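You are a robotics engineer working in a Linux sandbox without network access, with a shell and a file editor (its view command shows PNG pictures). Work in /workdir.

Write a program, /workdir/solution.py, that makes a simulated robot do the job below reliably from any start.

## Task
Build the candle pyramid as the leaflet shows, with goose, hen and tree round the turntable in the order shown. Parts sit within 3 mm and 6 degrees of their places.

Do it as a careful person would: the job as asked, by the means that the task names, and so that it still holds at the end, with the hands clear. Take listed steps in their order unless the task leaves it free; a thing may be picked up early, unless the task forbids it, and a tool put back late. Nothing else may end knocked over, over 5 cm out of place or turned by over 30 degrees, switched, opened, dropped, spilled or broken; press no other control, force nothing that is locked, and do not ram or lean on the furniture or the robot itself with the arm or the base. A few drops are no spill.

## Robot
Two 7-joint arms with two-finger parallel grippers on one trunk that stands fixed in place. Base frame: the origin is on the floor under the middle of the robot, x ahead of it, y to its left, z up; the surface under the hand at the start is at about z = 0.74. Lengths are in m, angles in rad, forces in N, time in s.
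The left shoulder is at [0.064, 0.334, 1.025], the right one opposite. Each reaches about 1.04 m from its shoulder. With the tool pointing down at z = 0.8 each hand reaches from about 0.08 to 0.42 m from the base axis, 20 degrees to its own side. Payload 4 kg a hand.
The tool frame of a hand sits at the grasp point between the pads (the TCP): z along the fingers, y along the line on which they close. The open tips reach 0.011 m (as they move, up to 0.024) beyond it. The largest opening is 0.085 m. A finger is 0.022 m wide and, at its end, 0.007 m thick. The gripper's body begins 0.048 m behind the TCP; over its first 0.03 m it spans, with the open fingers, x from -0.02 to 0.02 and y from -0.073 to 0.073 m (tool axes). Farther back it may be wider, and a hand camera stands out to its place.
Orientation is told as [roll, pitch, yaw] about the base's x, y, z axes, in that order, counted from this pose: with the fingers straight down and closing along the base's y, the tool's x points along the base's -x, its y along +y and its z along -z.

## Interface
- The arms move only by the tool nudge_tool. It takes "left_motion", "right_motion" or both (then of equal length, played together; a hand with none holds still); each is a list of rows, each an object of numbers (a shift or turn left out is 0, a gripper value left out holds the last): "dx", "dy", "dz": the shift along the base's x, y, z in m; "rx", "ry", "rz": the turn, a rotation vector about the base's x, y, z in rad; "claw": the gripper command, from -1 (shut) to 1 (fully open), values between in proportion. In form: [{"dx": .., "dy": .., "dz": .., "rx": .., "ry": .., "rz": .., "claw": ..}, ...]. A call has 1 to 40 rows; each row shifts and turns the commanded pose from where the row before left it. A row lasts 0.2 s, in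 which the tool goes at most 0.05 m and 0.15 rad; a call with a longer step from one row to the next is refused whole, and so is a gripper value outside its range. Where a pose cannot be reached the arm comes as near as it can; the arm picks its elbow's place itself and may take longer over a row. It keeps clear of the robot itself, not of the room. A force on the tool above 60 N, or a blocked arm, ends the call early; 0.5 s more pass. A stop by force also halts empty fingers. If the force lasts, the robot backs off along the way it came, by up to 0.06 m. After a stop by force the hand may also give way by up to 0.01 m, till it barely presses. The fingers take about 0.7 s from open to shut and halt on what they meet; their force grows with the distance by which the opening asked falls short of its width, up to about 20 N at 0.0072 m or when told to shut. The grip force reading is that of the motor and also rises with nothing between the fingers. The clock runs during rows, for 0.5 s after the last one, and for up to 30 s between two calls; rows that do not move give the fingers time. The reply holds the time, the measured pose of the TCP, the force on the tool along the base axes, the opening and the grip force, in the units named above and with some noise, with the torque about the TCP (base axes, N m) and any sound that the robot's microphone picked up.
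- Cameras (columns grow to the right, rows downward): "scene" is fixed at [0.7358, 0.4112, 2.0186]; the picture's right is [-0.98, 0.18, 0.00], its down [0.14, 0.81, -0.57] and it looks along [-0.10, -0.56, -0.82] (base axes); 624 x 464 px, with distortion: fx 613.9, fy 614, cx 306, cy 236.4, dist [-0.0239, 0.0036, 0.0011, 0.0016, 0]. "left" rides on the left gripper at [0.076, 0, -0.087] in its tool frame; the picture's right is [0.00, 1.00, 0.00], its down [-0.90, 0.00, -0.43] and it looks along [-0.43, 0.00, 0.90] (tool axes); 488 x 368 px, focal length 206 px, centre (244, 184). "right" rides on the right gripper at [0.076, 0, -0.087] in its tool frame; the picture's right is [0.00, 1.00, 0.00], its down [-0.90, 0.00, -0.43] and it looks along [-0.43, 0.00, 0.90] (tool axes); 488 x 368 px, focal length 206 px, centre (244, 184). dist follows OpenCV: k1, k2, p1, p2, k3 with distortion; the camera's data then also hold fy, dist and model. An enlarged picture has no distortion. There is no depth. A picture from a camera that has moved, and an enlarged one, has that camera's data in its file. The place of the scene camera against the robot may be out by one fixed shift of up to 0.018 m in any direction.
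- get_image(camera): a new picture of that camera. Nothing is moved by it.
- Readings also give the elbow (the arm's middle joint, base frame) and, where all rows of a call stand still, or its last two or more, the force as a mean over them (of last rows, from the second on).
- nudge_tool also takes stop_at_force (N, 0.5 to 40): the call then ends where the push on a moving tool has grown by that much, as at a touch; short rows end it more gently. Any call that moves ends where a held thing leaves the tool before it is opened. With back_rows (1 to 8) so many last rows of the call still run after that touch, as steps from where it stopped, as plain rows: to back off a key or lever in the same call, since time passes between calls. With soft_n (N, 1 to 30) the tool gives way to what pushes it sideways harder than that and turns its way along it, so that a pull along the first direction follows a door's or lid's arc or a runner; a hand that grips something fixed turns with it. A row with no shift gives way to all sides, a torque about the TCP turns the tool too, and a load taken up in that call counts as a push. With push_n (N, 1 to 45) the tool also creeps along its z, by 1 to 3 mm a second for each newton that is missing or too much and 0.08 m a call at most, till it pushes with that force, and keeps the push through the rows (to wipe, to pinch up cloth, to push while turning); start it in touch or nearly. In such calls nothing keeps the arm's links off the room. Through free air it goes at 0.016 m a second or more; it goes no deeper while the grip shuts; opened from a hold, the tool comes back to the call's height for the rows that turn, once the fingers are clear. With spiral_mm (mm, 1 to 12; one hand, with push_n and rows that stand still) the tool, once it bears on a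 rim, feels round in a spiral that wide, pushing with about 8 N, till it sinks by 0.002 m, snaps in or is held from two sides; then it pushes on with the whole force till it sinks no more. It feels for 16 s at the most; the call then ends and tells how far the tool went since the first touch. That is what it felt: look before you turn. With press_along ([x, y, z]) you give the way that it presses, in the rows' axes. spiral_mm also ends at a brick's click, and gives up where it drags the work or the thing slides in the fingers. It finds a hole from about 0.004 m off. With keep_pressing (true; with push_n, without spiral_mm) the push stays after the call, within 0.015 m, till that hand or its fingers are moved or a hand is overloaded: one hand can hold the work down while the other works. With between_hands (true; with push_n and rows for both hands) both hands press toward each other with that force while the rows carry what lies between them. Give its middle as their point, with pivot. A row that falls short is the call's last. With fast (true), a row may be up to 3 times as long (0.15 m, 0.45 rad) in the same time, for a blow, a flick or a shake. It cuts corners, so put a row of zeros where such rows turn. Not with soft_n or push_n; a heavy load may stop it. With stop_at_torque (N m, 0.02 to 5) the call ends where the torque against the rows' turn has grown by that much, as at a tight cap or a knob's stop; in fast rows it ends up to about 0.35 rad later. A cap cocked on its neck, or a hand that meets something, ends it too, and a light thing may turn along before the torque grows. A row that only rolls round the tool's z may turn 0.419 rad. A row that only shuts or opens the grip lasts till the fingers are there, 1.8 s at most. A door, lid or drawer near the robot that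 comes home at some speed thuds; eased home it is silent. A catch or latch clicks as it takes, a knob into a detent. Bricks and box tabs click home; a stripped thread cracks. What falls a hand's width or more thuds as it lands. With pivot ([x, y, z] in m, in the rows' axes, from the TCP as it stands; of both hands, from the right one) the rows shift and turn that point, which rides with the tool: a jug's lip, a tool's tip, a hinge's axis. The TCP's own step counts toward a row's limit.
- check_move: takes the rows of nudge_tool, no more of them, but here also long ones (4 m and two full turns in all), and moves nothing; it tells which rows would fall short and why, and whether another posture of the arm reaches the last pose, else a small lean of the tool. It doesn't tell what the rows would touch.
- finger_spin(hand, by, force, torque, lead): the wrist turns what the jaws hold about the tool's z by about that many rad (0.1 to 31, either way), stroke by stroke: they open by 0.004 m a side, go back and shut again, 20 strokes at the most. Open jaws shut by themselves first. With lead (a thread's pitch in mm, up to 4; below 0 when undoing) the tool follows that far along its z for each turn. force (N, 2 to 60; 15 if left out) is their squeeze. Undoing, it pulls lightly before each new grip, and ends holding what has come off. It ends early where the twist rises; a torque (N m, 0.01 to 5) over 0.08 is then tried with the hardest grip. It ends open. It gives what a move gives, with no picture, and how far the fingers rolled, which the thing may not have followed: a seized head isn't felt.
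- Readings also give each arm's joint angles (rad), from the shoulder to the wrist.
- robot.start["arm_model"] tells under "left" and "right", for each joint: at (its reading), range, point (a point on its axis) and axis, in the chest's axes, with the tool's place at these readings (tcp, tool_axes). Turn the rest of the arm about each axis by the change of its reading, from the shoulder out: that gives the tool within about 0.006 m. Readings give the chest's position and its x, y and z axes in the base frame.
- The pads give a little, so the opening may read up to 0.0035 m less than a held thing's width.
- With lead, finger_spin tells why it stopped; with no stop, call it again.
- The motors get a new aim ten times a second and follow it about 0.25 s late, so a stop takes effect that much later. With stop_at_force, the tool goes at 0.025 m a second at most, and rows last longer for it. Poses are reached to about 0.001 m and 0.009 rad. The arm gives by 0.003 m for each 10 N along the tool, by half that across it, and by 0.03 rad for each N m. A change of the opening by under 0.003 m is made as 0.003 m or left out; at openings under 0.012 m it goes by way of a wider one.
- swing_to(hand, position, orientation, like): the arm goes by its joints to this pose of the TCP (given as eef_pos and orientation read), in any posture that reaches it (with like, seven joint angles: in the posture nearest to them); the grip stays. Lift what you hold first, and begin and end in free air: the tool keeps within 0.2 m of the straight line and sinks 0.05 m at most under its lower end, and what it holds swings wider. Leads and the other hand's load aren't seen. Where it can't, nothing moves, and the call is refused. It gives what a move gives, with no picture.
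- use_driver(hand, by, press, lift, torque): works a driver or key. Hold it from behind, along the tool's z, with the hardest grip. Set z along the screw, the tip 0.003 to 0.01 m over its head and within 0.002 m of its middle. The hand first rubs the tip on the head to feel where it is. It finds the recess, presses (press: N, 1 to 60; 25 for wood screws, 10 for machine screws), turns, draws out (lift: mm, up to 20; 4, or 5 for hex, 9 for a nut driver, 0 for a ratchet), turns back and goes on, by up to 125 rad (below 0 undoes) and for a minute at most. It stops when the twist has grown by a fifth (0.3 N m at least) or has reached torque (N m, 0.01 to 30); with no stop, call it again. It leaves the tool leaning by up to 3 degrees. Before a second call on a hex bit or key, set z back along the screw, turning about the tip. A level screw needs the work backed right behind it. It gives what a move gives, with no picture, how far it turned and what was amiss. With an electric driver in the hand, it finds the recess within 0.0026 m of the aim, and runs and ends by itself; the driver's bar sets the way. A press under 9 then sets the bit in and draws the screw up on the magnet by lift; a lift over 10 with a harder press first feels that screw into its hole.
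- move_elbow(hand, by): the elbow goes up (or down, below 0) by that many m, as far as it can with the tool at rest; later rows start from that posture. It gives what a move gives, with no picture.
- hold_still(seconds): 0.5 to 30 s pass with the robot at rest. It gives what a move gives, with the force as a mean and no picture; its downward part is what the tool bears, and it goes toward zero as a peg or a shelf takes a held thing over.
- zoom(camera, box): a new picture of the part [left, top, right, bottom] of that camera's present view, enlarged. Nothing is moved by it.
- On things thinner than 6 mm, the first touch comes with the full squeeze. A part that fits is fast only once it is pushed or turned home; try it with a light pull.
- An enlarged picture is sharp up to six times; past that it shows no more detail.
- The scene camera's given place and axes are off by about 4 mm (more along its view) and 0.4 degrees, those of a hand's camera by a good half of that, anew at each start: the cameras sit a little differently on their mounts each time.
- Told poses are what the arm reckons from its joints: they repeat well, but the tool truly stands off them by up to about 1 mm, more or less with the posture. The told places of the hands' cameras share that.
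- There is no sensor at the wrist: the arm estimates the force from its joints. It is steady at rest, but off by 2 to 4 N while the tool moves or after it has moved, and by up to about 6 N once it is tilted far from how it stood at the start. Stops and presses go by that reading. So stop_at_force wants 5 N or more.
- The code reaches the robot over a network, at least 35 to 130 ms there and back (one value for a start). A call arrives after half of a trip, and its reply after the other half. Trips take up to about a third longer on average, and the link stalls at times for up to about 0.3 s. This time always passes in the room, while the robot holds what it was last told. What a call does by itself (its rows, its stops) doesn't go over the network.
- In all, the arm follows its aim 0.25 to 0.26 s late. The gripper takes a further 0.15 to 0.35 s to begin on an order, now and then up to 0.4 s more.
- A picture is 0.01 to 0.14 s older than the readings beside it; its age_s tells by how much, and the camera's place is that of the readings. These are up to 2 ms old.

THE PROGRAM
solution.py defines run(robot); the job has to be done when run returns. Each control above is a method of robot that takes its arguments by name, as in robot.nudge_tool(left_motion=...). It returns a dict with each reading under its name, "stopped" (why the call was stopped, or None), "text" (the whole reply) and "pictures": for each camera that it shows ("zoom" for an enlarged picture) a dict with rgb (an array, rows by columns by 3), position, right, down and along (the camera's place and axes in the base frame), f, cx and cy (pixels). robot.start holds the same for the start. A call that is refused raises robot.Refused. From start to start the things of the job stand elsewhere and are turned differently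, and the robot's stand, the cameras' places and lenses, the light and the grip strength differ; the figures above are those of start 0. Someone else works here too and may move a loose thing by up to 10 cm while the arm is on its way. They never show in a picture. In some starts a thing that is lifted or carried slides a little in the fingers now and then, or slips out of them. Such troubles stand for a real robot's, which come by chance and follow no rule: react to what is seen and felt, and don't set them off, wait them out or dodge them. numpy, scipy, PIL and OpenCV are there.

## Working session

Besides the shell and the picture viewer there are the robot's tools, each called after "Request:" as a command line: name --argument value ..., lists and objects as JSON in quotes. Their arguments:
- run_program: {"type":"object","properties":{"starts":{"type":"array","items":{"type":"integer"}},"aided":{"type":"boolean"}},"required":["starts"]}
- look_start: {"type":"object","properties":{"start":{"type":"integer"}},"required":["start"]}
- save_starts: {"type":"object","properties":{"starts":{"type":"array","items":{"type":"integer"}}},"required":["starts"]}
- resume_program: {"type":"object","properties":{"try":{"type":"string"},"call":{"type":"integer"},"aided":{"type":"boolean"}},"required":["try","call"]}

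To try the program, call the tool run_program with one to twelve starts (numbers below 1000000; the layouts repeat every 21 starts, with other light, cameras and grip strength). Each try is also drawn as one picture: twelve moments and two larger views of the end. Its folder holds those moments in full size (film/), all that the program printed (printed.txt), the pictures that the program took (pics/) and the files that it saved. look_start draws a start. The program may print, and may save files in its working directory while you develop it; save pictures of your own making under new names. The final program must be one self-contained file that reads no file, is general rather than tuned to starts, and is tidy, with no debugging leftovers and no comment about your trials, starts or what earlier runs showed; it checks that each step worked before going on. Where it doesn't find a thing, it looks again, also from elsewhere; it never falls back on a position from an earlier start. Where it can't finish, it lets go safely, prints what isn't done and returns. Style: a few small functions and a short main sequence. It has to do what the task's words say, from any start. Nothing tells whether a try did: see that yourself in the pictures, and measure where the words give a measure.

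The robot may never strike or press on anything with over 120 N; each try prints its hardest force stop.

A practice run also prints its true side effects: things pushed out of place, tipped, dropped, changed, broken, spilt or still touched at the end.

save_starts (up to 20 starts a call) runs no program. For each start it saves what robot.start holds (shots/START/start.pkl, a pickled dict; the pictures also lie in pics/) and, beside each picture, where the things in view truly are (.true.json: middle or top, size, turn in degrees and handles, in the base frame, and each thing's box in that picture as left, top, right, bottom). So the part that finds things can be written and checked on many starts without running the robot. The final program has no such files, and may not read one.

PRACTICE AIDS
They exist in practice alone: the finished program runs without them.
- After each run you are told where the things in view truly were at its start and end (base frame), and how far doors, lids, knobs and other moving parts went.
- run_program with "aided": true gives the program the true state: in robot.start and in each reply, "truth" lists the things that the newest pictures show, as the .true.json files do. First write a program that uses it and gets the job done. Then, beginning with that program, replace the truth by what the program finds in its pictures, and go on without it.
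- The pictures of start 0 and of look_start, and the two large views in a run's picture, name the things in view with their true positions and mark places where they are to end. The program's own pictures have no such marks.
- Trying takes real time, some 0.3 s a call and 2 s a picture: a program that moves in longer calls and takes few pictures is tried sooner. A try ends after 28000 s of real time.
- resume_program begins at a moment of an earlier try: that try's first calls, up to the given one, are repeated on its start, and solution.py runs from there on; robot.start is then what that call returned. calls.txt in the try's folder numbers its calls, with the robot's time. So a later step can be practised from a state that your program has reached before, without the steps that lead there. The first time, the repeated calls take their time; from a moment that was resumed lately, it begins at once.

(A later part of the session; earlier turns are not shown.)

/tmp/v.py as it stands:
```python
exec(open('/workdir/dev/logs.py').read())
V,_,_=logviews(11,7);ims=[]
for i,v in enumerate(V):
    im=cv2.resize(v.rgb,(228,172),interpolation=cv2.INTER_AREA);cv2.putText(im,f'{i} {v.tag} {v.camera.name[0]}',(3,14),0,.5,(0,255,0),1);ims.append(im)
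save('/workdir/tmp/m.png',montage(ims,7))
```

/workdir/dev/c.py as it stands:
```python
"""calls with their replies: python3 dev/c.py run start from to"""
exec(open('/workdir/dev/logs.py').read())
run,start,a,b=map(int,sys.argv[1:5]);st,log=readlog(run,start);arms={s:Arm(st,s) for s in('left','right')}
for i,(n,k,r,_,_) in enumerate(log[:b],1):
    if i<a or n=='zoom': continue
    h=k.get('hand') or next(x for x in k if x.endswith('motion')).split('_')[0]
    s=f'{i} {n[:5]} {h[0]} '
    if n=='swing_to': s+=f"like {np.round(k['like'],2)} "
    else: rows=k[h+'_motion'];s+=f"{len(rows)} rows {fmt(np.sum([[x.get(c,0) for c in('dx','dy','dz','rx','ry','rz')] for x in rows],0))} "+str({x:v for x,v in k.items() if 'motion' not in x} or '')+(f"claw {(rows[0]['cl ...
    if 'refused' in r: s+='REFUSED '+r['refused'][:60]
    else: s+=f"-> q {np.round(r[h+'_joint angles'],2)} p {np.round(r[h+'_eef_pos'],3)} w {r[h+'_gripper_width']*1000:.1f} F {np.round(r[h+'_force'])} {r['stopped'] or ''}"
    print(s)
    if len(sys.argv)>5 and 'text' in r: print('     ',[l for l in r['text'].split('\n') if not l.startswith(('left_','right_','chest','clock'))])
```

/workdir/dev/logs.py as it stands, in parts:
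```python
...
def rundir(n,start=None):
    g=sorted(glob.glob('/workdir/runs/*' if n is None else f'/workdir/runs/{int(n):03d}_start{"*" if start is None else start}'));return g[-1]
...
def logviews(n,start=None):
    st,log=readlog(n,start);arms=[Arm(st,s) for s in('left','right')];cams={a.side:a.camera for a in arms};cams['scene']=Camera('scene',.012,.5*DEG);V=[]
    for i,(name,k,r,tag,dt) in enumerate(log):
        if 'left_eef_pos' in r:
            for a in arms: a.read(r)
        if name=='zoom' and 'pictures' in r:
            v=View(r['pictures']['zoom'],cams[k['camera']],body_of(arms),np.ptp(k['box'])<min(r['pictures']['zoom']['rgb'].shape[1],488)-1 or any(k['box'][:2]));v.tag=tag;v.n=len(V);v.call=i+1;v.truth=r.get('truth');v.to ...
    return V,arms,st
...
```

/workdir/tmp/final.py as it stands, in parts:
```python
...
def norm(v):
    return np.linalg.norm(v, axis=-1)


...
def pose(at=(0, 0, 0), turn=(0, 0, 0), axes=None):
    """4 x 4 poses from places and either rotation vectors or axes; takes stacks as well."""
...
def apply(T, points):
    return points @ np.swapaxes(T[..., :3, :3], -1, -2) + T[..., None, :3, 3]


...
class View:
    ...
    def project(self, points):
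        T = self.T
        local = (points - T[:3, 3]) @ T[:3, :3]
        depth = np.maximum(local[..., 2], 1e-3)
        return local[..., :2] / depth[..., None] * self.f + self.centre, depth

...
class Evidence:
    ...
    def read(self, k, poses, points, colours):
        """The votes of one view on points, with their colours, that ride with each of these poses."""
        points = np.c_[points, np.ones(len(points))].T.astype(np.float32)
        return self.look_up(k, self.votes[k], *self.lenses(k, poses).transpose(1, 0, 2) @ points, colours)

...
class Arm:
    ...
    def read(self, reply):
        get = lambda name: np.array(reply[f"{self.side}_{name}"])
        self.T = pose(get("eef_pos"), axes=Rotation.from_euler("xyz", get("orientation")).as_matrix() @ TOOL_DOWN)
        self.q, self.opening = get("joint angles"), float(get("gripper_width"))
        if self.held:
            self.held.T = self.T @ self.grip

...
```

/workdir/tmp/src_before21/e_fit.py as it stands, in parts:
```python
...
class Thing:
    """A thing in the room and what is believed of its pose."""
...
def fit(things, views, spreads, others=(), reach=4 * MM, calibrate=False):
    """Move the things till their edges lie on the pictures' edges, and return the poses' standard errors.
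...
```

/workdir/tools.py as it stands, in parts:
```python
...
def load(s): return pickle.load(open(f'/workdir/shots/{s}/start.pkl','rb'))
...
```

```bash
cd /workdir && export OPENBLAS_NUM_THREADS=1 && python3 dev/n.py 22 21 800 850 | cut -c1-160 | head -30; python3 dev/n.py 22 21 929 1000 | cut -c1-160 | head -30; python3 dev/c.py 22 21 844 853 | cut -c1-220; cat dev/v.py | head -30
```

```text
801 locate hub(0.92) v376,377,378 0 [0.8 -0.3 0.1 | -0.3 -3.0 -0.1]
801 locate vane(0.86) v376,377,378 0 [0.2 -0.1 -0.3 | 0.1 -0.0 -0.3]
801 measure vane(0.85) hub(0.92) v376,377,378 [0.1 -0.0 -0.0 | -0.0 -0.1 0.0]
807 locate hub(0.92) v379,380,381 0 [0.1 -0.1 0.2 | -0.2 -1.9 -0.1]
807 locate vane(0.87) v379,380,381 0 [0.4 0.1 0.3 | 0.1 0.1 -0.1]
807 measure vane(0.86) hub(0.92) v379,380,381 [-0.1 0.0 0.2 | -0.0 -0.0 -0.0]
807 plan vane 0.66 right [19] [0.0102] 0
812 locate vane(0.84) v382,383 0 [0.7 0.4 -1.3 | 0.1 0.1 0.0]
815 closed None 0.0101 0.0102
816 plan vane 0.3126 right [197] [0.0102] 0
818 refused
823 locate hub(0.88) v384,385,386 0 [0.1 -0.2 -0.3 | -0.0 0.1 0.0]
823 vanes hub(0.88) [860.0 -600.0 -590.0 | -28.6 -24.1 -17.8] [0] 0
823 locate hub(0.88) v384,385,386 0 [0.0 -0.0 -0.1 | -0.0 0.0 -0.0]
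823 locate vane(0.84) v384,385,386 1 [-0.1 1.4 -0.9 | 2.8 1.6 0.1]
823 measure vane(0.82) hub(0.88) v384,385,386 [-0.1 -0.1 0.0 | 0.0 0.0 -0.0]
827 locate hub(0.84) v387,388,389 0 [0.2 0.0 -0.0 | 0.0 0.1 0.0]
827 locate vane(0.77) v387,388,389 1 [-0.1 -0.0 -1.0 | -0.2 0.1 -0.0]
827 measure vane(0.76) hub(0.84) v387,388,389 [-0.1 -0.0 -0.0 | -0.0 0.0 0.0]
827 aim [-0.2 -0.4 21.4 | -0.1 -0.2 -0.0]
828 down False [-0.3 0.4 0.2 | -0.2 -0.1 -0.3]
831 locate hub(0.82) v390,391,392 0 [-0.0 0.0 -0.1 | 0.1 0.1 0.6]
831 locate vane(0.78) v390,391,392 1 [0.7 -0.6 -0.1 | 0.3 -0.4 0.2]
831 measure vane(0.78) hub(0.81) v390,391,392 [0.1 0.0 -0.1 | 0.0 -0.0 -0.0]
837 locate hub(0.85) v393,394,395 0 [-0.3 0.4 0.3 | 2.9 1.1 -0.2]
837 locate vane(0.90) v393,394,395 0 [0.3 0.0 -0.7 | -0.4 0.4 -0.2]
837 measure vane(0.86) hub(0.86) v393,394,395 [0.0 0.2 0.0 | 0.0 0.0 -0.0]
837 plan vane 4.591 left [133 35] [0.0078 0.0102] 0
840 refused
842 refused
929 locate hub(0.86) v433 0 [0.0 0.0 -0.0 | 0.0 -0.0 -0.0]
929 vanes hub(0.86) [790.0 -840.0 -600.0 | -31.5 39.5 -30.9] [0 4] 0
929 review v429,430,431,432,433,434,435,436 [vane]
929 refused
940 seat vane(0.35) [0 0 0 0] [-18.1 1.0 -11.7 | -21.9 25.8 11.1]
940 slot vane(0.24) 0.06333 [-5.3 3.7 -10.1 | -4.3 5.6 9.1]
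940 slot vane(0.45) 0.4435 [23.6 13.4 29.0 | 26.8 50.5 -14.7]
940 slot vane(0.19) -0.069 [11.3 -8.9 -25.9 | -19.0 -10.0 13.0]
940 slot vane(0.42) 0.4126 [7.1 2.8 26.4 | 12.0 54.7 15.5]
940 slot vane(0.47) 0.4611 [-5.8 3.6 -6.6 | 41.5 23.1 5.0]
940 slot vane(0.33) 0.1533 [-3.8 16.6 2.2 | 1.4 12.4 0.1]
940 found vane(0.40) 0.1361
940 seat vane(0.43) [0 0 0 0] [-11.0 -19.3 -21.4 | -7.7 23.6 21.8]
940 slot vane(0.17) 0.003698 [-1.1 -1.5 -7.3 | -17.3 26.4 11.3]
940 slot vane(0.20) 0.006591 [5.0 -4.0 -10.5 | 13.1 -17.3 32.9]
940 slot vane(0.18) -0.04923 [3.2 -1.1 -13.7 | -24.8 23.6 13.4]
940 slot vane(0.50) 0.4916 [7.2 -15.0 19.6 | 33.8 43.6 4.4]
940 slot vane(0.45) 0.4507 [-16.7 17.1 19.2 | 30.0 38.4 2.1]
940 slot vane(0.34) 0.1587 [-0.8 25.1 -7.9 | 21.8 -9.1 -4.2]
940 found vane(0.91) 0.6599
940 plan vane 1.198 right [22] [0.0102] 0
942 refused
947 locate vane(0.88) v441,442 0 [-0.4 0.0 0.6 | -0.4 -0.6 -0.5]
950 closed None 0.0101 0.0102
951 plan vane 0.3017 right [197] [0.0102] 0
951 refused
958 locate hub(0.88) v443,444,445 0 [-0.6 0.5 0.0 | 0.0 0.1 0.2]
958 vanes hub(0.88) [500.0 -650.0 -610.0 | -33.8 43.5 -45.3] [0 4] 0
958 locate hub(0.88) v443,444,445 0 [-0.1 0.1 0.0 | 0.0 0.0 -0.0]
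958 locate vane(0.87) v443,444,445 0 [0.4 0.4 -1.3 | 0.3 -0.7 0.1]
844 swing l like [ 1.34  1.28  0.25  1.26  0.57 -1.59 -1.56] -> q [ 1.3   1.28  0.19  1.26  0.61 -1.56 -1.52] p [ 0.142 -0.478  0.999] w 18.0 F [ 1. -0.  2.] 
845 swing l like [ 1.23  1.18  0.02  0.84  0.11  0.31 -0.02] -> q [ 1.22  1.19 -0.02  0.83  0.17  0.31 -0.06] p [ 0.375 -0.511  0.835] w 18.0 F [0. 2. 3.] 
848 nudge l 2 rows [7.6 -19.6 -20.8 | 0.2 -0.8 -0.1] -> q [ 1.23  1.28 -0.01  0.68  0.18  0.37 -0.05] p [ 0.383 -0.531  0.814] w 18.0 F [-1.  1.  3.] 
849 nudge l 5 rows [7.3 -16.5 -16.9 | 0.0 0.0 0.0] {'stop_at_force': 10}-> q [ 1.22  1.38 -0.03  0.51  0.17  0.44 -0.03] p [ 0.39  -0.547  0.798] w 18.0 F [-1.  1.  3.] 
850 nudge l 1 rows [0.0 0.0 0.0 | 0.0 0.0 0.0] claw 0 -> q [ 1.22  1.38 -0.03  0.51  0.17  0.44 -0.03] p [ 0.39  -0.547  0.797] w 0.0 F [-1.  1.  3.] 
851 nudge l 1 rows [0.0 0.0 0.0 | 0.0 0.0 0.0] claw 18 -> q [ 1.22  1.38 -0.03  0.51  0.17  0.44 -0.03] p [ 0.39  -0.547  0.797] w 18.0 F [-1.  1.  3.] 
852 nudge l 2 rows [-4.8 11.0 11.3 | 0.0 0.0 0.0] -> q [ 1.22  1.31 -0.02  0.63  0.17  0.39 -0.04] p [ 0.385 -0.536  0.809] w 18.0 F [ 0. -0.  3.] 
853 nudge l 2 rows [-11.3 25.7 26.3 | 0.0 0.0 0.0] -> q [ 1.23  1.18  0.    0.85  0.18  0.3  -0.07] p [ 0.374 -0.511  0.835] w 18.0 F [0. 1. 2.] 
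"""overlay of believed things on the views of a note: python3 dev/v.py run start call[,call] kinds [word]"""
exec(open('/workdir/dev/logs.py').read())
run,start=sys.argv[1:3];V,arms,st=logviews(run,start);N=pickle.load(open(rundir(run,start)+'/notes.pkl','rb'));ims=[]
for call in sys.argv[3].split(','):
    n=[n for n in N if n['line'].split()[0]==call and n['views'] and (len(sys.argv)<6 or sys.argv[5] in n['line'])][-1];print(n['line'])
    last=[m for m in N if m['line'].split()[0]==call][-1]
    W=[Thing(k,T) for k,T in last['things']]
    for i in n['views'][:int(os.environ.get('N',3)) if (os:=__import__('os')) else 3]:
        v=V[i];v.camera.fix=last['fix'][v.camera.name]
        im=draw(v,[t for t in W if t.kind in sys.argv[4].split(',')],488/v.size[0],W,f'{call} {v.camera.name}')
        ims.append(cv2.resize(im,(488,368)))
while len(ims)%3: ims.append(ims[0]*0)
cv2.imwrite('/workdir/tmp/v.png',np.vstack([np.hstack(ims[i:i+3]) for i in range(0,len(ims),3)])[...,::-1])
```

```bash
cd /workdir && export OPENBLAS_NUM_THREADS=1 && python3 dev/v.py 22 21 847,870,947 vane locate
```

```text
847 t=1183 c=317 locate vane(0.80) v396,397 0 [-0.5 0.8 0.0 | 0.2 -0.8 -0.1]
870 t=1217 c=323 locate vane(0.78) v406,407 1 [-0.2 0.4 0.3 | 0.2 -0.6 0.1]
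947 t=1371 c=375 locate vane(0.88) v441,442 0 [-0.4 0.0 0.6 | -0.4 -0.6 -0.5]
```

View /workdir/tmp/v.png

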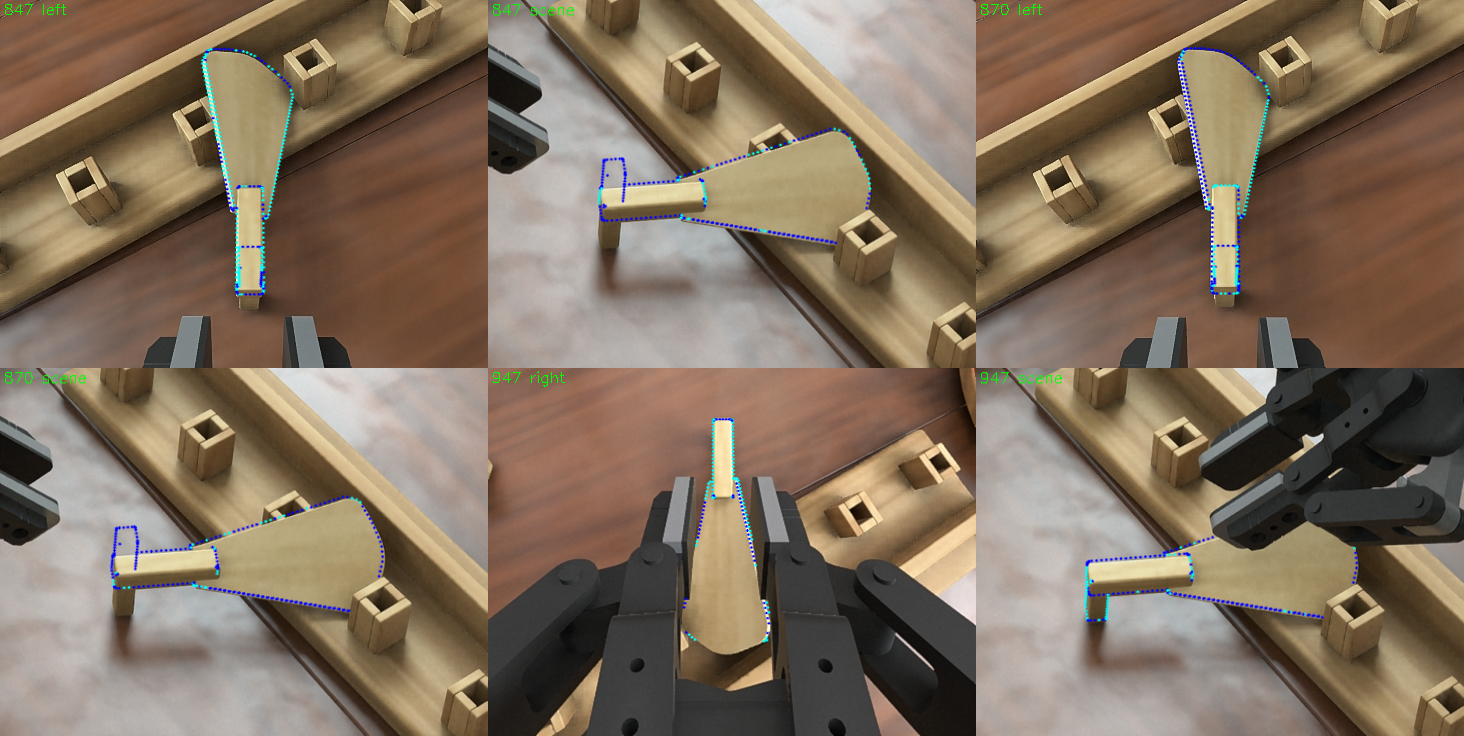

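```bash
cd /workdir && sed -n 250,384p src/f_find.py; grep -n "vane" src/c_shapes.py; grep -n "def vane" -A16 src/c_shapes.py
```

```text
    skin, colour, loose = SHAPES[kind].skin, TELLING.get(kind, WOOD), kind in RESTS
    step = max(4 * MM, radius / 110)
    cells = evidence.table.cells(centre, radius, step, np.arange(0.005, 0.055, 0.012))
    cells[:, 2] += evidence.ground[evidence.under(cells)] - evidence.table.height
    chance = evidence.at(cells, colour, 0) ** 4 + 1e-12
    cells = cells[CHANCE.choice(len(cells), count, p=chance / chance.sum())]
    ups = CHANCE.choice(unit(RESTS.get(kind, [Z])), count)
    ups = unit(ups + loose * CHANCE.normal(size=ups.shape) * CHANCE.choice([0.02, 0.1, 0.25], (count, 1)))
    poses = yawed(CHANCE.uniform(0, 2 * np.pi, count)) @ pose(turn=unit(np.cross(ups, Z)) * np.arccos(ups[:, 2:]))
    marks = CHANCE.choice(skin[skin[:, 6] == colour, :3], count)
    poses = pose(cells + CHANCE.uniform(-step, step, cells.shape) / 2) @ poses @ pose(-marks)
    lift = evidence.lift(kind, poses)
    poses[:, 2, 3] -= np.where(CHANCE.random(count) < 0.3, np.minimum(lift, 0), lift)
    poses[:, 2, 3] = poses[:, 2, 3] if loose else evidence.table.height
    return poses


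def distinct(kind, poses, scores, count, apart):
    """The best poses that lie at least so far apart."""
    marks, kept = apply(poses, probes_of(kind)[0][0][:25]), []
    for i in np.argsort(-scores)[:40 * count]:
        if len(kept) < count and all(norm(marks[i][:, None] - marks[k]).min(1).mean() > apart for k in kept):
            kept.append(i)
    return poses[kept]


def climb(kind, evidence, poses):
    """Let each pose climb to the best score near it by random steps; returns poses and scores."""
    middle, every, loose = SHAPES[kind].skin[:, :3].mean(0), np.arange(len(poses)), kind in RESTS
    freedom = np.repeat([1, 1 / SHAPES[kind].radius], 3) * (1 if loose else np.array([1, 1, 0, 0, 0, 1]))
    for size in np.geomspace(8 * MM, 1 * MM, 11):
        steps = CHANCE.normal(size=(len(poses), 30, 6)) * size * freedom * (CHANCE.random((len(poses), 30, 6)) < 0.6)
        steps[:, 0] = 0
        tries = moved((poses @ pose(middle))[:, None], steps) @ pose(-middle)
        tries[:, -6:] = poses[:, None] @ yawed(CHANCE.uniform(0, 2 * np.pi, (len(poses), 6)))
        tries = tries.reshape(-1, 4, 4)
        lift = evidence.lift(kind, tries) * loose
        tries[:, 2, 3] -= np.minimum(lift, 0)
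        scores = (evidence.score(kind, tries) - 2 * np.clip(lift, 0, 0.03)).reshape(len(poses), -1)
        poses = tries.reshape(len(poses), -1, 4, 4)[every, scores.argmax(1)]
    return poses, scores.max(1)


def edge_votes(view, poses, edges, blur=1.1):
    """How much of a change of colour lies along these edges of a thing in each of its poses."""
    pixels, normals, _ = edge_normals(view, apply(poses, edges[:, :3]), edges[:, 3:6] @ poses[:, :3, :3].transpose(0, 2, 1))
    sides = [sample(view.smooth(blur), pixels + 1.3 * k * blur * normals) for k in (1, -1)]
    change = norm(sides[0] - sides[1])
    return (change / (change + 0.1) * view.shows(pixels)).sum(1)


def shake(thing, views, others, spread):
    """Try random steps of about this spread, then smaller ones, for the pose whose edges lie best on the pictures'."""
    middle = pose(thing.shape.skin[:, :3].mean(0))
    for size in (1, 0.7, 0.5, 0.3):
        outlines = [(view, contour(thing, view, others, 35)) for view in views]
        for _ in range(4):
            steps = CHANCE.normal(size=(100, 6)) * size * spread * (CHANCE.random((100, 6)) < 0.6)
            poses = np.vstack([[thing.T], moved(thing.T @ middle, steps) @ inv(middle)])
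            votes = sum(edge_votes(view, poses, edges, max(1, 2 * MM * size * view.f / view.project(thing.T[:3, 3])[1]))
                        for view, edges in outlines if len(edges))
            thing.T = poses[np.argmax(votes)]


def best_spin(thing, views):
    """Turn a round thing about its z till the rims of its holes lie on edges in the pictures."""
    poses = thing.T @ yawed(np.arange(-60, 60, 2) * DEG)
    above = [view for view in views if (view.T[:3, 3] - thing.T[:3, 3]) @ thing.T[:3, 2] > 0]
    if above:
        thing.T = poses[sum(edge_votes(view, poses, thing.shape.rims) for view in above).argmax()]


def views_of(thing, views, count=5):
    """The views that show a thing best, no two of them from the same place."""
    points, chosen = apply(thing.T, probes_of(thing.kind)[0][0][:30]), {}
    for view in views:
        pixels, depth = view.project(points)
        shown = points[view.shows(pixels)]
        if len(shown) > 10:
            worth = in_sight(view.T[:3, 3], shown, [], view.body).sum() * min(view.f / depth.mean(), 1500) ** 0.5
            place = tuple(view.told[:3, 3].round(2))
            chosen[place] = max(chosen.get(place, (0, None)), (worth, view), key=lambda c: c[0])
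    return [view for worth, view in sorted(chosen.values(), key=lambda c: -c[0])[:count] if worth]


def judge(kind, poses, evidence):
    """Fit a thing to the edges from each of these poses; returns the one that the pictures bear out best."""
    best, spread = None, FREE if kind in RESTS else FLAT
    for T in poses:
        thing = Thing(kind, T)
        views = views_of(thing, evidence.views)
        shake(thing, views, evidence.things, spread * np.repeat([0.8, min(1.5, 0.05 / thing.shape.radius)], 3))
        fit([thing], views, [spread], evidence.things, 3 * MM)
        if kind in ("base", "turntable", "hub"):
            best_spin(thing, views)
            fit([thing], views, [spread], evidence.things, 3 * MM)
        thing.score = thing.match + 0.5 * evidence.score(kind, thing.T[None])[0]
        if not best or thing.score > best.score:
            best = thing
        if best.match > 0.85:
            break
    return best


def find(kind, evidence, centre, radius):
    """The likeliest thing of a kind within radius of a place, apart from the known things."""
    poses = guesses(kind, evidence, centre, radius)
    poses = poses[np.argsort(-evidence.score(kind, poses, 40))[:2000]]
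    poses, scores = climb(kind, evidence, distinct(kind, poses, evidence.score(kind, poses), 24, 3 * MM))
    good = scores > scores.max() - 0.15
    thing = judge(kind, distinct(kind, poses[good], scores[good], 6, 2 * MM), evidence)
    if kind in LOOKALIKES:
        middle, axis = LOOKALIKES[kind]
        flipped = judge(kind, [thing.T @ pose(middle * MM, np.pi * axis) @ pose(-middle * MM)], evidence)
        thing = max(thing, flipped, key=lambda t: t.score)
    return thing


def find_leaflet(evidence, centre):
    """The leaflet, by its foot: a white strip that faces the robot with bare table before and beside it."""
    span, step, centre = np.arange(-70, 71), 0.008, np.r_[centre[:2], evidence.table.height]
    ground = grid(span, span, [0]) * step
    white = evidence.at(ground + centre, WHITE) * (norm(ground) > 0.15) - evidence.at(ground + centre, BARE)
    white = white.reshape(len(span), -1)
    strip = grid((0.008, 0.03), np.linspace(-0.2, 0.2, 11), [0])
    bare = np.vstack([strip * [-1, 1, 1], grid((0.005, 0.02, 0.035), (-0.225, -0.245, 0.225, 0.245), [0])])
    places, best = grid(span[30:-30], span[30:-30], [0]), (-np.inf, None)
    for turn in yawed(np.arctan2(centre[1], centre[0]) + np.arange(-75, 76, 2) * DEG):
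        cells = [np.round(places[:, None] + apply(turn, p) / step).astype(int).clip(-70, 70) + 70 for p in (strip, bare)]
        inside, outside = (white[c[..., 0], c[..., 1]].mean(1) for c in cells)
        k = (inside - outside).argmax()
        best = max(best, (inside[k] - outside[k], pose(places[k] * step + centre) @ turn), key=lambda b: b[0])
    leaflet = Thing("leaflet", best[1])
    fit([leaflet], evidence.views, [FLAT * [1, 1, 1, 1, 1, 0.2]], evidence.things, 10 * MM)
    return leaflet
63:def vane_shape():
108:    "hub": hub_shape(), "vane": vane_shape(), "stand": stand_shape(), "rack": rack_shape(), "tripod": tripod_shape(),
63:def vane_shape():
64-    outline = [(27.9, 7.9), (93, 22.8), (98.5, 20.9), (102.8, 12.4), (106, 3)]
65-    blade = np.array([(x, k * y, j * 1.27) for x, y in outline for k in (1, -1) for j in (1, -1)])
66-    return Shape(block((-4.3, 37.7), (-5.1, 5.1), (0, 10.5), bevel=1, spacing=1.5)
67-                 + block((-3.9, 3.9), (-3.9, 3.9), (-19, 1), bevel=0.5, spacing=1.5)
68-                 + [Solid(apply(pose(5 * Z, X * BLADE_ROLL * DEG), blade), spacing=2)])
69-
70-
71-def foot(stem, top):
72-    return lathe([(11, 0.6), (11, 5.9)], GREEN) + lathe([(stem, 5.9), (stem, top)], OTHER)
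73-
74-
75-def bird_shape(colour, head, features):
76-    solids = foot(2.3, 14) + egg((-1, 0, 21), (14, 8.5, 9), colour) + egg((9.4, 0, head), 4.1, colour)
77-    solids += taper((6.8, 0, 25), (9.4, 0, head), (4, 2.9), colour)
78-    solids += taper((12.4, 0, head), (16.6, 0, head - 1), (1.8, 0.7), OTHER)
79-    return Shape(solids + features)
```

```bash
cd /workdir && cat src/l_survey.py
```

```text
# ---------------------------------------------------------------- the survey

KIT = {"stand": 1, "rack": 1, "yoke": 1, "turntable": 1, "hub": 1, "tree": 1, "hen": 1, "goose": 1, "block": 1,
       "tripod": 1, "column": 3, "candle": 3, "vane": 6}



def missing(rig):
    return [kind for kind, count in KIT.items() if len(all_of(rig, kind)) < count]


def look_from(rig, arm, target, side, elevation=58, distance=0.46):
    """Point a hand's camera at a place, from so many degrees to one side of its shoulder; False if it cannot."""
    azimuth = np.arctan2(*(arm.shoulder - target)[1::-1]) / DEG + side
    options = grid((0, -20, 20, -40, 40), (0, -12, 12, -24), (0, 0.08, 0.18))
    tools = [viewpoints(target, distance + c, bearing(azimuth + a, min(elevation + b, 85))) for a, b, c in options]
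    return rig.travel(arm, np.vstack(tools), np.repeat(abs(options) @ [0.02, 0.03, 5], len(tools[0])))


def inspect(rig, places, sides=(40, -40)):
    """Enlarged pictures of these places: by the nearer free hand from either side, then by the scene's camera."""
    views, free, rig.headroom = [], [arm for arm in rig.arms if not arm.held], HEADROOM
    for arm in free:
        mine = [place for place in places if min(free, key=lambda a: norm(a.shoulder - place)) is arm]
        mine = sorted(mine, key=lambda place: abs(place[1])) or [min(places, key=lambda p: norm(arm.shoulder - p))]
        for place, side in zip(mine + mine[-1:], itertools.cycle(sides)):
            if look_from(rig, arm, place, side):
                views += [rig.snap(arm, p + 0.17 * BALL * [1, 1, 0.5]) for p in places if norm(p - place) < 0.3]
        rig.park(arm)
    rig.headroom = 0
    return views + [rig.snap(None, place + 0.17 * BALL) for place in places]


def patches(points, radius, strays=0):
    """The middles of patches of this radius that cover the points but for so many strays, the fullest first."""
    found = []
    while len(points) > strays:
        patch = max(cKDTree(points).query_ball_point(points, radius), key=len)
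        found.append((points[patch].min(0) + points[patch].max(0)) / 2)
        points = np.delete(points, patch, 0)
    return found


def spots(rig, views):
    """The middles of the patches of table in which something of the kit's colours is still unexplained."""
    cells, evidence = rig.table.cells(rig.things[0].T[:3, 3], 0.8, 0.006, [0.012]), rig.evidence(views)
    votes = np.max([evidence.at(cells, colour) for colour in (WOOD, RED, GREEN)], 0)
    return patches(cells[votes > min(0.35, 0.7 * votes.max())], 0.15, 2)[:8]


def fill_slots(rig, holder, views):
    """Add the parts that are seen standing in a holder."""
    kinds, slots = SLOTS[holder.kind]
    evidence = rig.evidence(views)
    for T in holder.T @ slots:
        wanted = [kind for kind in kinds if kind in missing(rig)]
        if wanted and all(norm(gap(T, other.T)[:3]) > 8 * MM for other in rig.things):
            thing = max((judge(kind, [T], evidence) for kind in wanted), key=lambda t: t.score)
            rig.note("slot", thing, thing.score, gap(T, thing.T))
            if thing.match > SURE and norm(gap(T, thing.T)[:3]) < 4 * MM:
                rig.things.append(thing)


def likeness(rig, thing, views):
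    """How far the pictures bear a thing out: by its edges and, as figures are much alike in those, by its colours."""
    colours = Evidence(views, [], rig.table).score(thing.kind, thing.T[None])[0] if thing.kind in FIGURES else 0
    return match(thing, views, rig.things, 0.7 * MM)[0] + min(colours, 0.1)


def fill_seats(rig, views):
    """Add the missing parts that are seen to sit in their seats."""
    for kind in STEPS:
        while rig.part and kind in missing(rig) and (seats := free_seats(rig, kind)):
            seen = [(judge(kind, [seat.rest(seat.poses()[0])], rig.evidence(views)), seat) for seat in seats]
            worth = [likeness(rig, t, views_of(t, views)) * within(seat.error(t.T), 12, 20) for t, seat in seen]
            thing, seat = seen[np.argmax(worth)]
            rig.note("seat", thing, worth, seat.error(thing.T))
            if max(worth) < SURE + 0.05:
                break
            if likeness(rig, Thing(kind, seat.rest(thing.T)), views_of(thing, views)) > max(worth) - 0.1:
                thing.T = seat.rest(thing.T)
            thing.seat = seat if seat.takes(thing, 1.4) else None
            rig.things.append(thing)


def take_stock(rig, views, centre, radius):
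    """Add the missing things that the pictures show beyond doubt; holders also serve to correct the cameras."""
    def add(kind, sure):
        thing = find(kind, evidence(views, rig.things, rig.table), centre, radius)
        rig.note("found", thing, thing.score - thing.match)
        if seen := thing.match > sure and thing.score > thing.match + 0.05:
            rig.things.append(thing)
        return seen

    for evidence in (Evidence, KeenEvidence):
        if any([add(kind, SURE - 0.15) for kind in missing(rig) if kind in SLOTS]):
            flat = rig.things[:1] + [thing for thing in rig.things if thing.kind in SLOTS]
            best = [view for thing in flat for view in views_of(thing, [v for v in views if v.enlarged], 12)]
            for reach in (7 * MM, 4 * MM):
                fit(flat, list(dict.fromkeys(best)), [FLAT] * len(flat), rig.things, reach, calibrate=True)
            rig.note("calib", *flat, *[gap(np.eye(4), c.fix) for c in dict.fromkeys(v.camera for v in views)])
        fill_seats(rig, views)
        for holder in [thing for thing in rig.things if thing.kind in SLOTS]:
            fill_slots(rig, holder, views)
        for kind in missing(rig):
            while kind not in SLOTS and kind in missing(rig) and add(kind, SURE + 0.12 * any(k in SLOTS for k in missing(rig))):
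                pass


def search(rig, views, places, radius):
    """Look at these places, then wherever something is unexplained, till nothing of the kit is missing."""
    centre, rig.leads = np.mean(places, 0), []
    for sides in np.roll([(40, -40), (0, 75), (-75, 20), (55, -20)], -rig.setbacks, 0):
        views = views + inspect(rig, places, sides)
        take_stock(rig, views, centre, radius + norm(places - centre).max())
        if not set(missing(rig)) - {"block", "tripod"}:
            return
        views += [rig.snap(None, apply(rig.things[0].T, 0.65 * BALL * [1, 1, 0]))]
        places, centre, radius = spots(rig, views)[:4] or places, rig.things[0].T[:3, 3], 0.5


def align_scene(base, view):
    """Shift the scene camera so that it sees the base where the hands' cameras do."""
    shifts = grid(*[np.arange(-42, 43, 1.5) * MM] * 2, [0])
    votes = edge_votes(view, pose(shifts) @ base.T, contour(base, view, count=150), 1.6)
    shift = shifts[(votes - 20 * norm(shifts)).argmax()]
    view.camera.fix = inv(view.told) @ pose(-shift) @ view.T
    fit([base], [view], [np.full(6, 1e-5)], reach=3 * MM, calibrate=True)


def find_base(rig):
    """Find the pyramid's base and correct the cameras on it; returns the pictures that were taken."""
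    wide = [rig.snap(arm) for arm in (None, *rig.arms)]
    for azimuth in (0, 45, -45, 80, -80):
        centre, close = find("base", rig.evidence(wide), 0.55 * X, 0.9).T[:3, 3] + 0.02 * Z, []
        scene = rig.snap(None, centre + 0.2 * BALL)
        for arm in rig.arms:
            for side in (-45, 45):
                if look_from(rig, arm, centre, side):
                    close.append(rig.snap(arm, centre + 0.17 * BALL))
                    wide.append(rig.snap(arm))
            rig.park(arm)
        base = find("base", rig.evidence(close or wide), centre, 0.16)
        base.T[2, 3] = TABLE
        fit([base], close, [FLAT], reach=6 * MM, calibrate=True)
        rig.note("base", base, close, base.T[:3, 3])
        if base.match > SURE:
            align_scene(base, scene)
            rig.things.append(base)
            return close + [scene] + wide
        for arm in rig.arms:
            arm.camera.fix = np.eye(4)
            if look_from(rig, arm, polar(0.75, azimuth, TABLE), 0):
                wide.append(rig.snap(arm))
            rig.park(arm)
    raise Trouble("the pyramid's base was not found")


def survey(rig):
    """Find the table, the leaflet and all of the kit, keeping high above them meanwhile."""
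    rig.headroom = HEADROOM
    for arm in rig.arms:
        rig.park(arm)
    views = find_base(rig)
    wide, centre = [view for view in views if not view.enlarged], rig.things[0].T[:3, 3]
    rig.table.height = centre[2]
    rig.things.append(find_leaflet(rig.evidence(wide), centre))
    rig.table.trace(rig.evidence(wide), centre)
    search(rig, views, spots(rig, wide) or [centre], 0.3)


def belied(rig, thing, views):
    """Whether pictures from afar cast doubt on a thing's place."""
    views = views_of(thing, views)
    if match(thing, views, rig.things, 1.5 * MM)[1] < 0.35:
        return False
    trial = Thing(thing.kind, thing.T)
    fit([trial], views, [LOOSE], [t for t in rig.things if t is not thing], 5 * MM)
    rig.note("doubted", thing, match(thing, views, rig.things, 1.5 * MM), trial, gap(thing.T, trial.T))
    return trial.match < SURE or not within(gap(thing.T, trial.T), 4, 8)


def follow_base(rig, views):
    """Find the base again after it was shifted, and all that stands on it with it."""
    base, others = rig.things[0], [t for t in rig.things[1:] if not t.seat]
    found = find("base", Evidence(views, others, rig.table), base.T[:3, 3], 0.25)
    rig.note("base", found, views, gap(base.T, found.T))
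    if found.match > SURE:
        rig.place(base, min(found.T @ yawed(np.arange(3) * 120 * DEG), key=lambda T: norm(gap(base.T, T)[3:])))


def follow_turntable(rig, turntable, views):
    """Find the turntable again after it may have spun by any angle; it does not take the hub along."""
    before, worth = turntable.T, []
    figures, hubs = ([(t, t.T) for t in rig.riders(turntable) if (t.kind == "hub") is wanted] for wanted in (False, True))
    follow_spin(rig, turntable, views, anyhow=bool(figures))
    poses = [before, *turntable.T @ yawed(np.arange(3) * 120 * DEG)]
    if figures:
        turns = about(before, np.arange(-180, 180, 2) * DEG)
        colours = Evidence(views, [t for t in rig.things if t.kind in ("yoke", "column")], rig.table)
        poses.append(turns[sum(colours.score(t.kind, turns @ T) for t, T in figures).argmax()] @ before)
    for T in poses:
        rig.place(turntable, T)
        worth.append(sum(likeness(rig, thing, views) for thing in [turntable] + [t for t, _ in figures]))
    rig.note("riders", turntable, worth, gap(before, np.array(poses))[:, 5] / DEG)
    rig.place(turntable, poses[np.argmax(worth - np.minimum(0.6 * abs(gap(before, np.array(poses))[:, 5]), 0.15))])
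    for hub, T in hubs:
        rig.place(hub, T)


def follow_hub(rig, hub, views):
    """Find the hub again after it may have spun by any angle: first its holes, then which of them have a vane."""
    follow_spin(rig, hub, views)
    if (vanes := rig.riders(hub)) and locate(rig, hub, views, PLAY["hub"]):
        turns, others = about(hub.T, np.arange(6) * 60 * DEG), [t for t in rig.things if t not in vanes]
        six = [Thing("vane", T) for T in turns @ vanes[0].seat.rest(vanes[0].T)]
        taken = np.array([np.argmin([norm((vane.T - t.T)[:3, 3]) for t in six]) for vane in vanes])
        for trial in six:
            fit([trial], views, [0.7 * LOOSE], others + [t for t in six if t is not trial])
        seen = np.array([trial.match - trial.mismatch for trial in six])
        turn = max(range(6), key=lambda k: seen[(taken + k) % 6].sum() - 0.3 * bool(k))
        rig.note("vanes", hub, seen.round(2), taken, turn)
        rig.place(hub, turns[turn] @ hub.T)


def follow_rotor(rig, rotor, views):
    (follow_hub if rotor.kind == "hub" else follow_turntable)(rig, rotor, views)


def recheck(rig, thing, views):
    """Fit a doubted thing to close pictures. If it is in plain sight and they do not show it, it is forgotten."""
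    views, seat, kept = views_of(thing, views), thing.seat, kept_in(rig, thing)
    hidden = sum(match(thing, views, rig.things)) < 0.6
    if not hidden and locate(rig, thing, views, LOOSE if thing.kind in FITS else FLAT) and (seat or thing.match > SURE - 0.04):
        if seat and not within(gap(seat.rest(thing.T), thing.T), 7, 15):
            for rider in rig.riders(thing):
                rig.forget(rider)
            thing.seat = None
    elif thing.kind == "base":
        follow_base(rig, views)
    elif not hidden:
        rig.forget(thing)
    for part in kept:
        if thing not in rig.things or part not in kept_in(rig, thing):
            rig.forget(part)


def puzzling(rig, thing):
    """Whether a loose part had better be found afresh: it has failed again and again, or may be in its seat after all."""
    loose = thing.kind in FITS and not thing.seat
    return loose and (thing.failures > 1 or rig.setbacks > 1 and any(s.grips(thing) for s in free_seats(rig, thing.kind)))


def review(rig):
    """Check that every thing is where it is believed to be: from afar, then closely; look for those that are not."""
    for arm in rig.arms:
        rig.park(arm)
    standing = [t for t in rig.things if t.kind != "leaflet" and all(t is not arm.held for arm in rig.arms)]
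    standing.sort(key=lambda t: STEPS.index(t.kind) if t.kind in STEPS else -1)
    middles = {t: apply(t.T, t.shape.middle[None])[0] for t in standing}
    views = [rig.snap(None, place + 0.2 * BALL) for place in patches(np.array(list(middles.values())), 0.13)]
    rotors = [t for t in standing if t.kind in ROTORS and t.seat]
    for rotor in rotors:
        follow_rotor(rig, rotor, views_of(rotor, views))
    if doubted := [t for t in standing if belied(rig, t, views)]:
        views = inspect(rig, patches(np.array([middles[t] for t in doubted]), 0.14))
    for thing in standing:
        if thing in rig.things and thing in rotors and set([thing] + rig.riders(thing)) & set(doubted):
            follow_rotor(rig, thing, views_of(thing, views))
        if thing in rig.things and thing in doubted:
            recheck(rig, thing, views)
        elif thing in rig.things and puzzling(rig, thing):
            rig.forget(thing)
    rig.note("review", views, missing(rig))
    if rig.leads or set(missing(rig)) & set(STEPS):
        search(rig, views, patches(np.array(rig.leads or [rig.things[0].T[:3, 3]]), 0.12), 0.25)
```

```bash
cd /workdir && grep -n "LOOKALIKES\|^RESTS\|BLADE_ROLL" -A2 src/*.py | cut -c1-190 | head -40; python3 dev/n.py 22 21 0 800 | grep -E "found vane|trouble" | cut -c1-140
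```

```text
src/c_shapes.py:8:BLADE_ROLL = 32
src/c_shapes.py-9-
src/c_shapes.py-10-
--
src/c_shapes.py:68:                 + [Solid(apply(pose(5 * Z, X * BLADE_ROLL * DEG), blade), spacing=2)])
src/c_shapes.py-69-
src/c_shapes.py-70-
--
src/f_find.py:7:RESTS = {"turntable": (Z, (0.31, 0, 0.95), (0.95, 0, -0.33)), "yoke": (Z,), "column": (X, Z), "candle": (X, Z),
src/f_find.py-8-         "hub": (Z, Z, X, (0.67, 0, -0.74)), "tree": (Z, X), "goose": BIRD_RESTS, "hen": BIRD_RESTS,
src/f_find.py-9-         "vane": ((0, -0.91, 0.42), (0.14, -0.99, 0.06), (-0.19, -0.6, 0.78), (-0.08, 0.53, -0.85), (0, 0.9, -0.3),
--
src/f_find.py:13:LOOKALIKES = {"rack": (20 * X, Z), "goose": (Z, Z), "hen": (Z, Z), "vane": (5 * Z, X), "column": (65 * Z, X),
src/f_find.py-14-              "candle": (37 * Z, X)}
src/f_find.py-15-WAYS = polar(np.sqrt(1 - np.linspace(-1, 1, 150) ** 2), 137.5 * np.arange(150), np.linspace(-1, 1, 150))
--
src/f_find.py:361:    if kind in LOOKALIKES:
src/f_find.py:362:        middle, axis = LOOKALIKES[kind]
src/f_find.py-363-        flipped = judge(kind, [thing.T @ pose(middle * MM, np.pi * axis) @ pose(-middle * MM)], evidence)
src/f_find.py-364-        thing = max(thing, flipped, key=lambda t: t.score)
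--
src/i_grasp.py:78:        rows += holds((x, 0, 5), 2.5, range(0, 360, 20), cost, (8,), **rolled(BLADE_ROLL + 90))
src/i_grasp.py-79-    return rows
src/i_grasp.py-80-
85 found vane(0.89) 0.4109
85 found vane(0.93) 0.3988
85 found vane(0.82) 0.376
85 found vane(0.78) 0.3978
85 found vane(0.86) 0.3053
85 found vane(0.87) 0.1512
181 trouble the hen slipped out of the right hand
206 trouble no way was found to bring a hen to its place
250 trouble no way was found to bring a hen to its place
277 trouble the column slipped out of the right hand
333 trouble no way was found to bring a hen to its place
752 trouble the vane slipped out of the right hand
778 found vane(0.82) 0.112
```

```bash
cd /workdir && export OPENBLAS_NUM_THREADS=1 && cat dev/logs.py | head -40; cat src/e_fit.py | sed -n 1,93p | grep -n "def " ; cat > dev/k9.py <<'E'
exec(open('/workdir/dev/logs.py').read())
run=sys.argv[1]
for start in sys.argv[2:]:
    V,arms,st=logviews(run,start);N=pickle.load(open(rundir(run,start)+'/notes.pkl','rb'))
    out={}
    for j,n in enumerate(N[:-1]):
        w=n['line'].split()
        if len(w)>4 and w[3]=='locate' and w[4].split('(')[0] in LOOKALIKES and N[j+1]['line'].split()[3] in('closed','plan'):
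            kind=w[4].split('(')[0]
            nx=N[j+1];W=[Thing(k,T) for k,T in nx['things']]
            W0=[Thing(k,T) for k,T in n['things']]
            vs=[V[i] for i in n['views']]
            for v in vs: v.camera.fix=n['fix'][v.camera.name]
            if not vs: continue
            v=vs[0];c=[t for t in W if t.kind==kind]
            if not c: continue
            t=min(c,key=lambda t:norm(v.project(apply(t.T,t.shape.middle[None]))[0][0]-v.size/2))
            others=[x for x in W if x is not t]
            a=Thing(kind,t.T);fit([a],vs,[LOOSE],others)
            m,ax=LOOKALIKES[kind];b=Thing(kind,a.T@pose(m*MM,np.pi*ax)@pose(-m*MM));fit([b],vs,[LOOSE],others)
            out.setdefault(kind,[]).append(f'{w[0]}:{a.match:.2f}/{b.match-a.match:+.2f}')
    print(start,out)
E
timeout 550 python3 dev/k9.py 22 21
```

```text
exec(open('/workdir/dev/lib.py').read())
def rundir(n,start=None):
    g=sorted(glob.glob('/workdir/runs/*' if n is None else f'/workdir/runs/{int(n):03d}_start{"*" if start is None else start}'));return g[-1]
def readlog(n,start=None): return pickle.load(open(rundir(n,start)+'/log.pkl','rb'))
def logviews(n,start=None):
    st,log=readlog(n,start);arms=[Arm(st,s) for s in('left','right')];cams={a.side:a.camera for a in arms};cams['scene']=Camera('scene',.012,.5*DEG);V=[]
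    for i,(name,k,r,tag,dt) in enumerate(log):
        if 'left_eef_pos' in r:
            for a in arms: a.read(r)
        if name=='zoom' and 'pictures' in r:
            v=View(r['pictures']['zoom'],cams[k['camera']],body_of(arms),np.ptp(k['box'])<min(r['pictures']['zoom']['rgb'].shape[1],488)-1 or any(k['box'][:2]));v.tag=tag;v.n=len(V);v.call=i+1;v.truth=r.get('truth');v.tools={a.side:(a.T,a.q,a.opening) for a in arms};V.append(v)
    return V,arms,st
def draw(view,things,scale=1,others=(),label=None):
    im=cv2.resize(view.rgb,None,fx=scale,fy=scale,interpolation=cv2.INTER_CUBIC if scale>1 else cv2.INTER_AREA)
    for t in things:
        e=contour(t,view,list(things)+list(others),500)
        if not len(e): continue
        px,n,_=edge_normals(view,apply(t.T,e[:,:3]),e[:,3:]@t.T[:3,:3].T)
        off,st=find_edges(view,px,n,4)
        ok=((abs(off)<1)&(st>0)).any(1)
        for p,o in zip(px,ok): cv2.circle(im,tuple(np.round(((p+.5)*scale-.5)*16).astype(int)),11,(0,255,255) if o else (0,0,255),-1,cv2.LINE_AA,4)
    if label is not None: cv2.putText(im,str(label),(3,14),0,.5,(0,255,0),1)
    return im
def mk(shape,T):
    SHAPES['x']=shape;return Thing('x',T)
def rig_at(n,start,call,V=None):
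    """a DevRig with the beliefs of the last note up to this call"""
    st,log=readlog(n,start);N=pickle.load(open(rundir(n,start)+'/notes.pkl','rb'))
    note=[m for m in N if int(m['line'].split()[0])<=call][-1];rig=DevRig(Fake(st));rig.out=sys.stdout
    restore(rig,note)
    r=[r for _,_,r,_,_ in log[:call] if 'left_eef_pos' in r][-1]
    for a in rig.arms: a.read(r);rig.robot.arms[a.side].read(r)
    for v in V or (): v.camera={c.name:c for c in [a.camera for a in rig.arms]+[rig.scene]}[v.camera.name]
    return rig
8:    def __init__(self, kind, T, seat=None):
14:def twist_rows(points, pull, origin):
18:def fit(things, views, spreads, others=(), reach=4 * MM, calibrate=False):
68:def robust_step(J, offsets, strengths, scales, prior, total):
82:def match(thing, views, others=(), slack=0.35 * MM):
21 {'goose': ['122:0.89/-0.30'], 'hen': ['163:0.89/-0.31', '380:0.83/-0.26', '413:0.90/-0.19'], 'column': ['266:0.71/-0.08', '475:0.73/-0.06', '511:0.71/-0.06', '548:0.76/-0.06'], 'candle': ['618:0.92/-0.19', '655:0.91/-0.16', '686:0.88/-0.14'], 'vane': ['743:0.80/-0.11', '782:0.75/-0.05', '812:0.85/-0.10', '847:0.80/+0.06', '870:0.77/+0.11', '947:0.89/-0.19', '977:0.87/-0.08', '990:0.92/-0.10', '1019:0.86/-0.09', '1033:0.90/-0.13', '1084:0.86/-0.12', '1109:0.61/-0.04']}
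```

```bash
cd /workdir && export OPENBLAS_NUM_THREADS=1 && (timeout 550 python3 dev/k9.py 21 33 34 38 40 > tmp/a.txt 2>&1 &  timeout 550 python3 dev/k9.py 20 27 28 29 > tmp/b.txt 2>&1; timeout 300 python3 dev/k9.py 22 30 39 >> tmp/b.txt 2>&1; wait); cat tmp/a.txt tmp/b.txt | sed -E "s/'[0-9]+:[0-9.]+\///g; s/'//g"
```

```text
33 {goose: [-0.28], hen: [-0.33], column: [+0.03, -0.02, -0.04], candle: [-0.23, -0.21, -0.13], vane: [-0.11, -0.08, -0.14, -0.02, -0.06, -0.07, -0.07, +0.01, -0.13, -0.05]}
34 {goose: [-0.31], hen: [-0.38], column: [-0.02, -0.02, -0.02, -0.01], candle: [-0.11, -0.15, -0.12], vane: [-0.02, -0.11, -0.28, -0.09, -0.13, -0.14, -0.08, -0.13]}
38 {goose: [-0.32], hen: [-0.39], column: [-0.08, -0.11, -0.10], candle: [-0.19, -0.15, -0.15], vane: [-0.09, -0.09, -0.09, -0.07, -0.10, -0.04, -0.08, +0.06]}
40 {goose: [-0.32], hen: [-0.33, -0.35, -0.28, -0.21], column: [-0.05, -0.06, -0.06], candle: [-0.12, -0.12, -0.17], vane: [-0.08, -0.13, -0.12, -0.04, -0.13, -0.10, -0.05, -0.08, -0.13, -0.14, -0.00, -0.14, -0.07, -0.10, -0.04, -0.17, -0.14, -0.10, -0.04]}
27 {goose: [-0.22], hen: [-0.30], column: [+0.04, +0.06, -0.09], candle: [-0.19, -0.17, -0.12], vane: [-0.10, -0.13, -0.09, -0.11, -0.12, -0.11, -0.13, -0.12]}
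28 {goose: [-0.26], hen: [-0.31], column: [-0.04, -0.05, +0.02], candle: [-0.19, -0.13, -0.14], vane: [-0.06, -0.07, -0.07, -0.08, -0.06, -0.08, -0.03, -0.17, -0.15]}
29 {goose: [-0.35], hen: [-0.36], column: [-0.00, -0.03, -0.06, -0.13], candle: [-0.15, -0.14, -0.13], vane: [-0.11, -0.12, -0.11, -0.15, -0.05, -0.01, -0.08, -0.00]}
30 {goose: [-0.30], hen: [-0.29], column: [-0.10, -0.05, -0.11, -0.08, -0.08, -0.08, -0.07], candle: [-0.19, -0.18, -0.15, -0.14], vane: [-0.07, -0.16, -0.05, -0.06, -0.07, -0.09, -0.07, -0.17, -0.07]}
39 {goose: [-0.28], hen: [-0.28], column: [-0.07, -0.09, +0.00], candle: [-0.18, -0.16, -0.18, +0.08, +0.09, +0.15, +0.10], vane: [-0.09, -0.10, -0.06, -0.09, -0.03, -0.01, -0.10, -0.02, -0.06, -0.07, -0.03, -0.08]}
```

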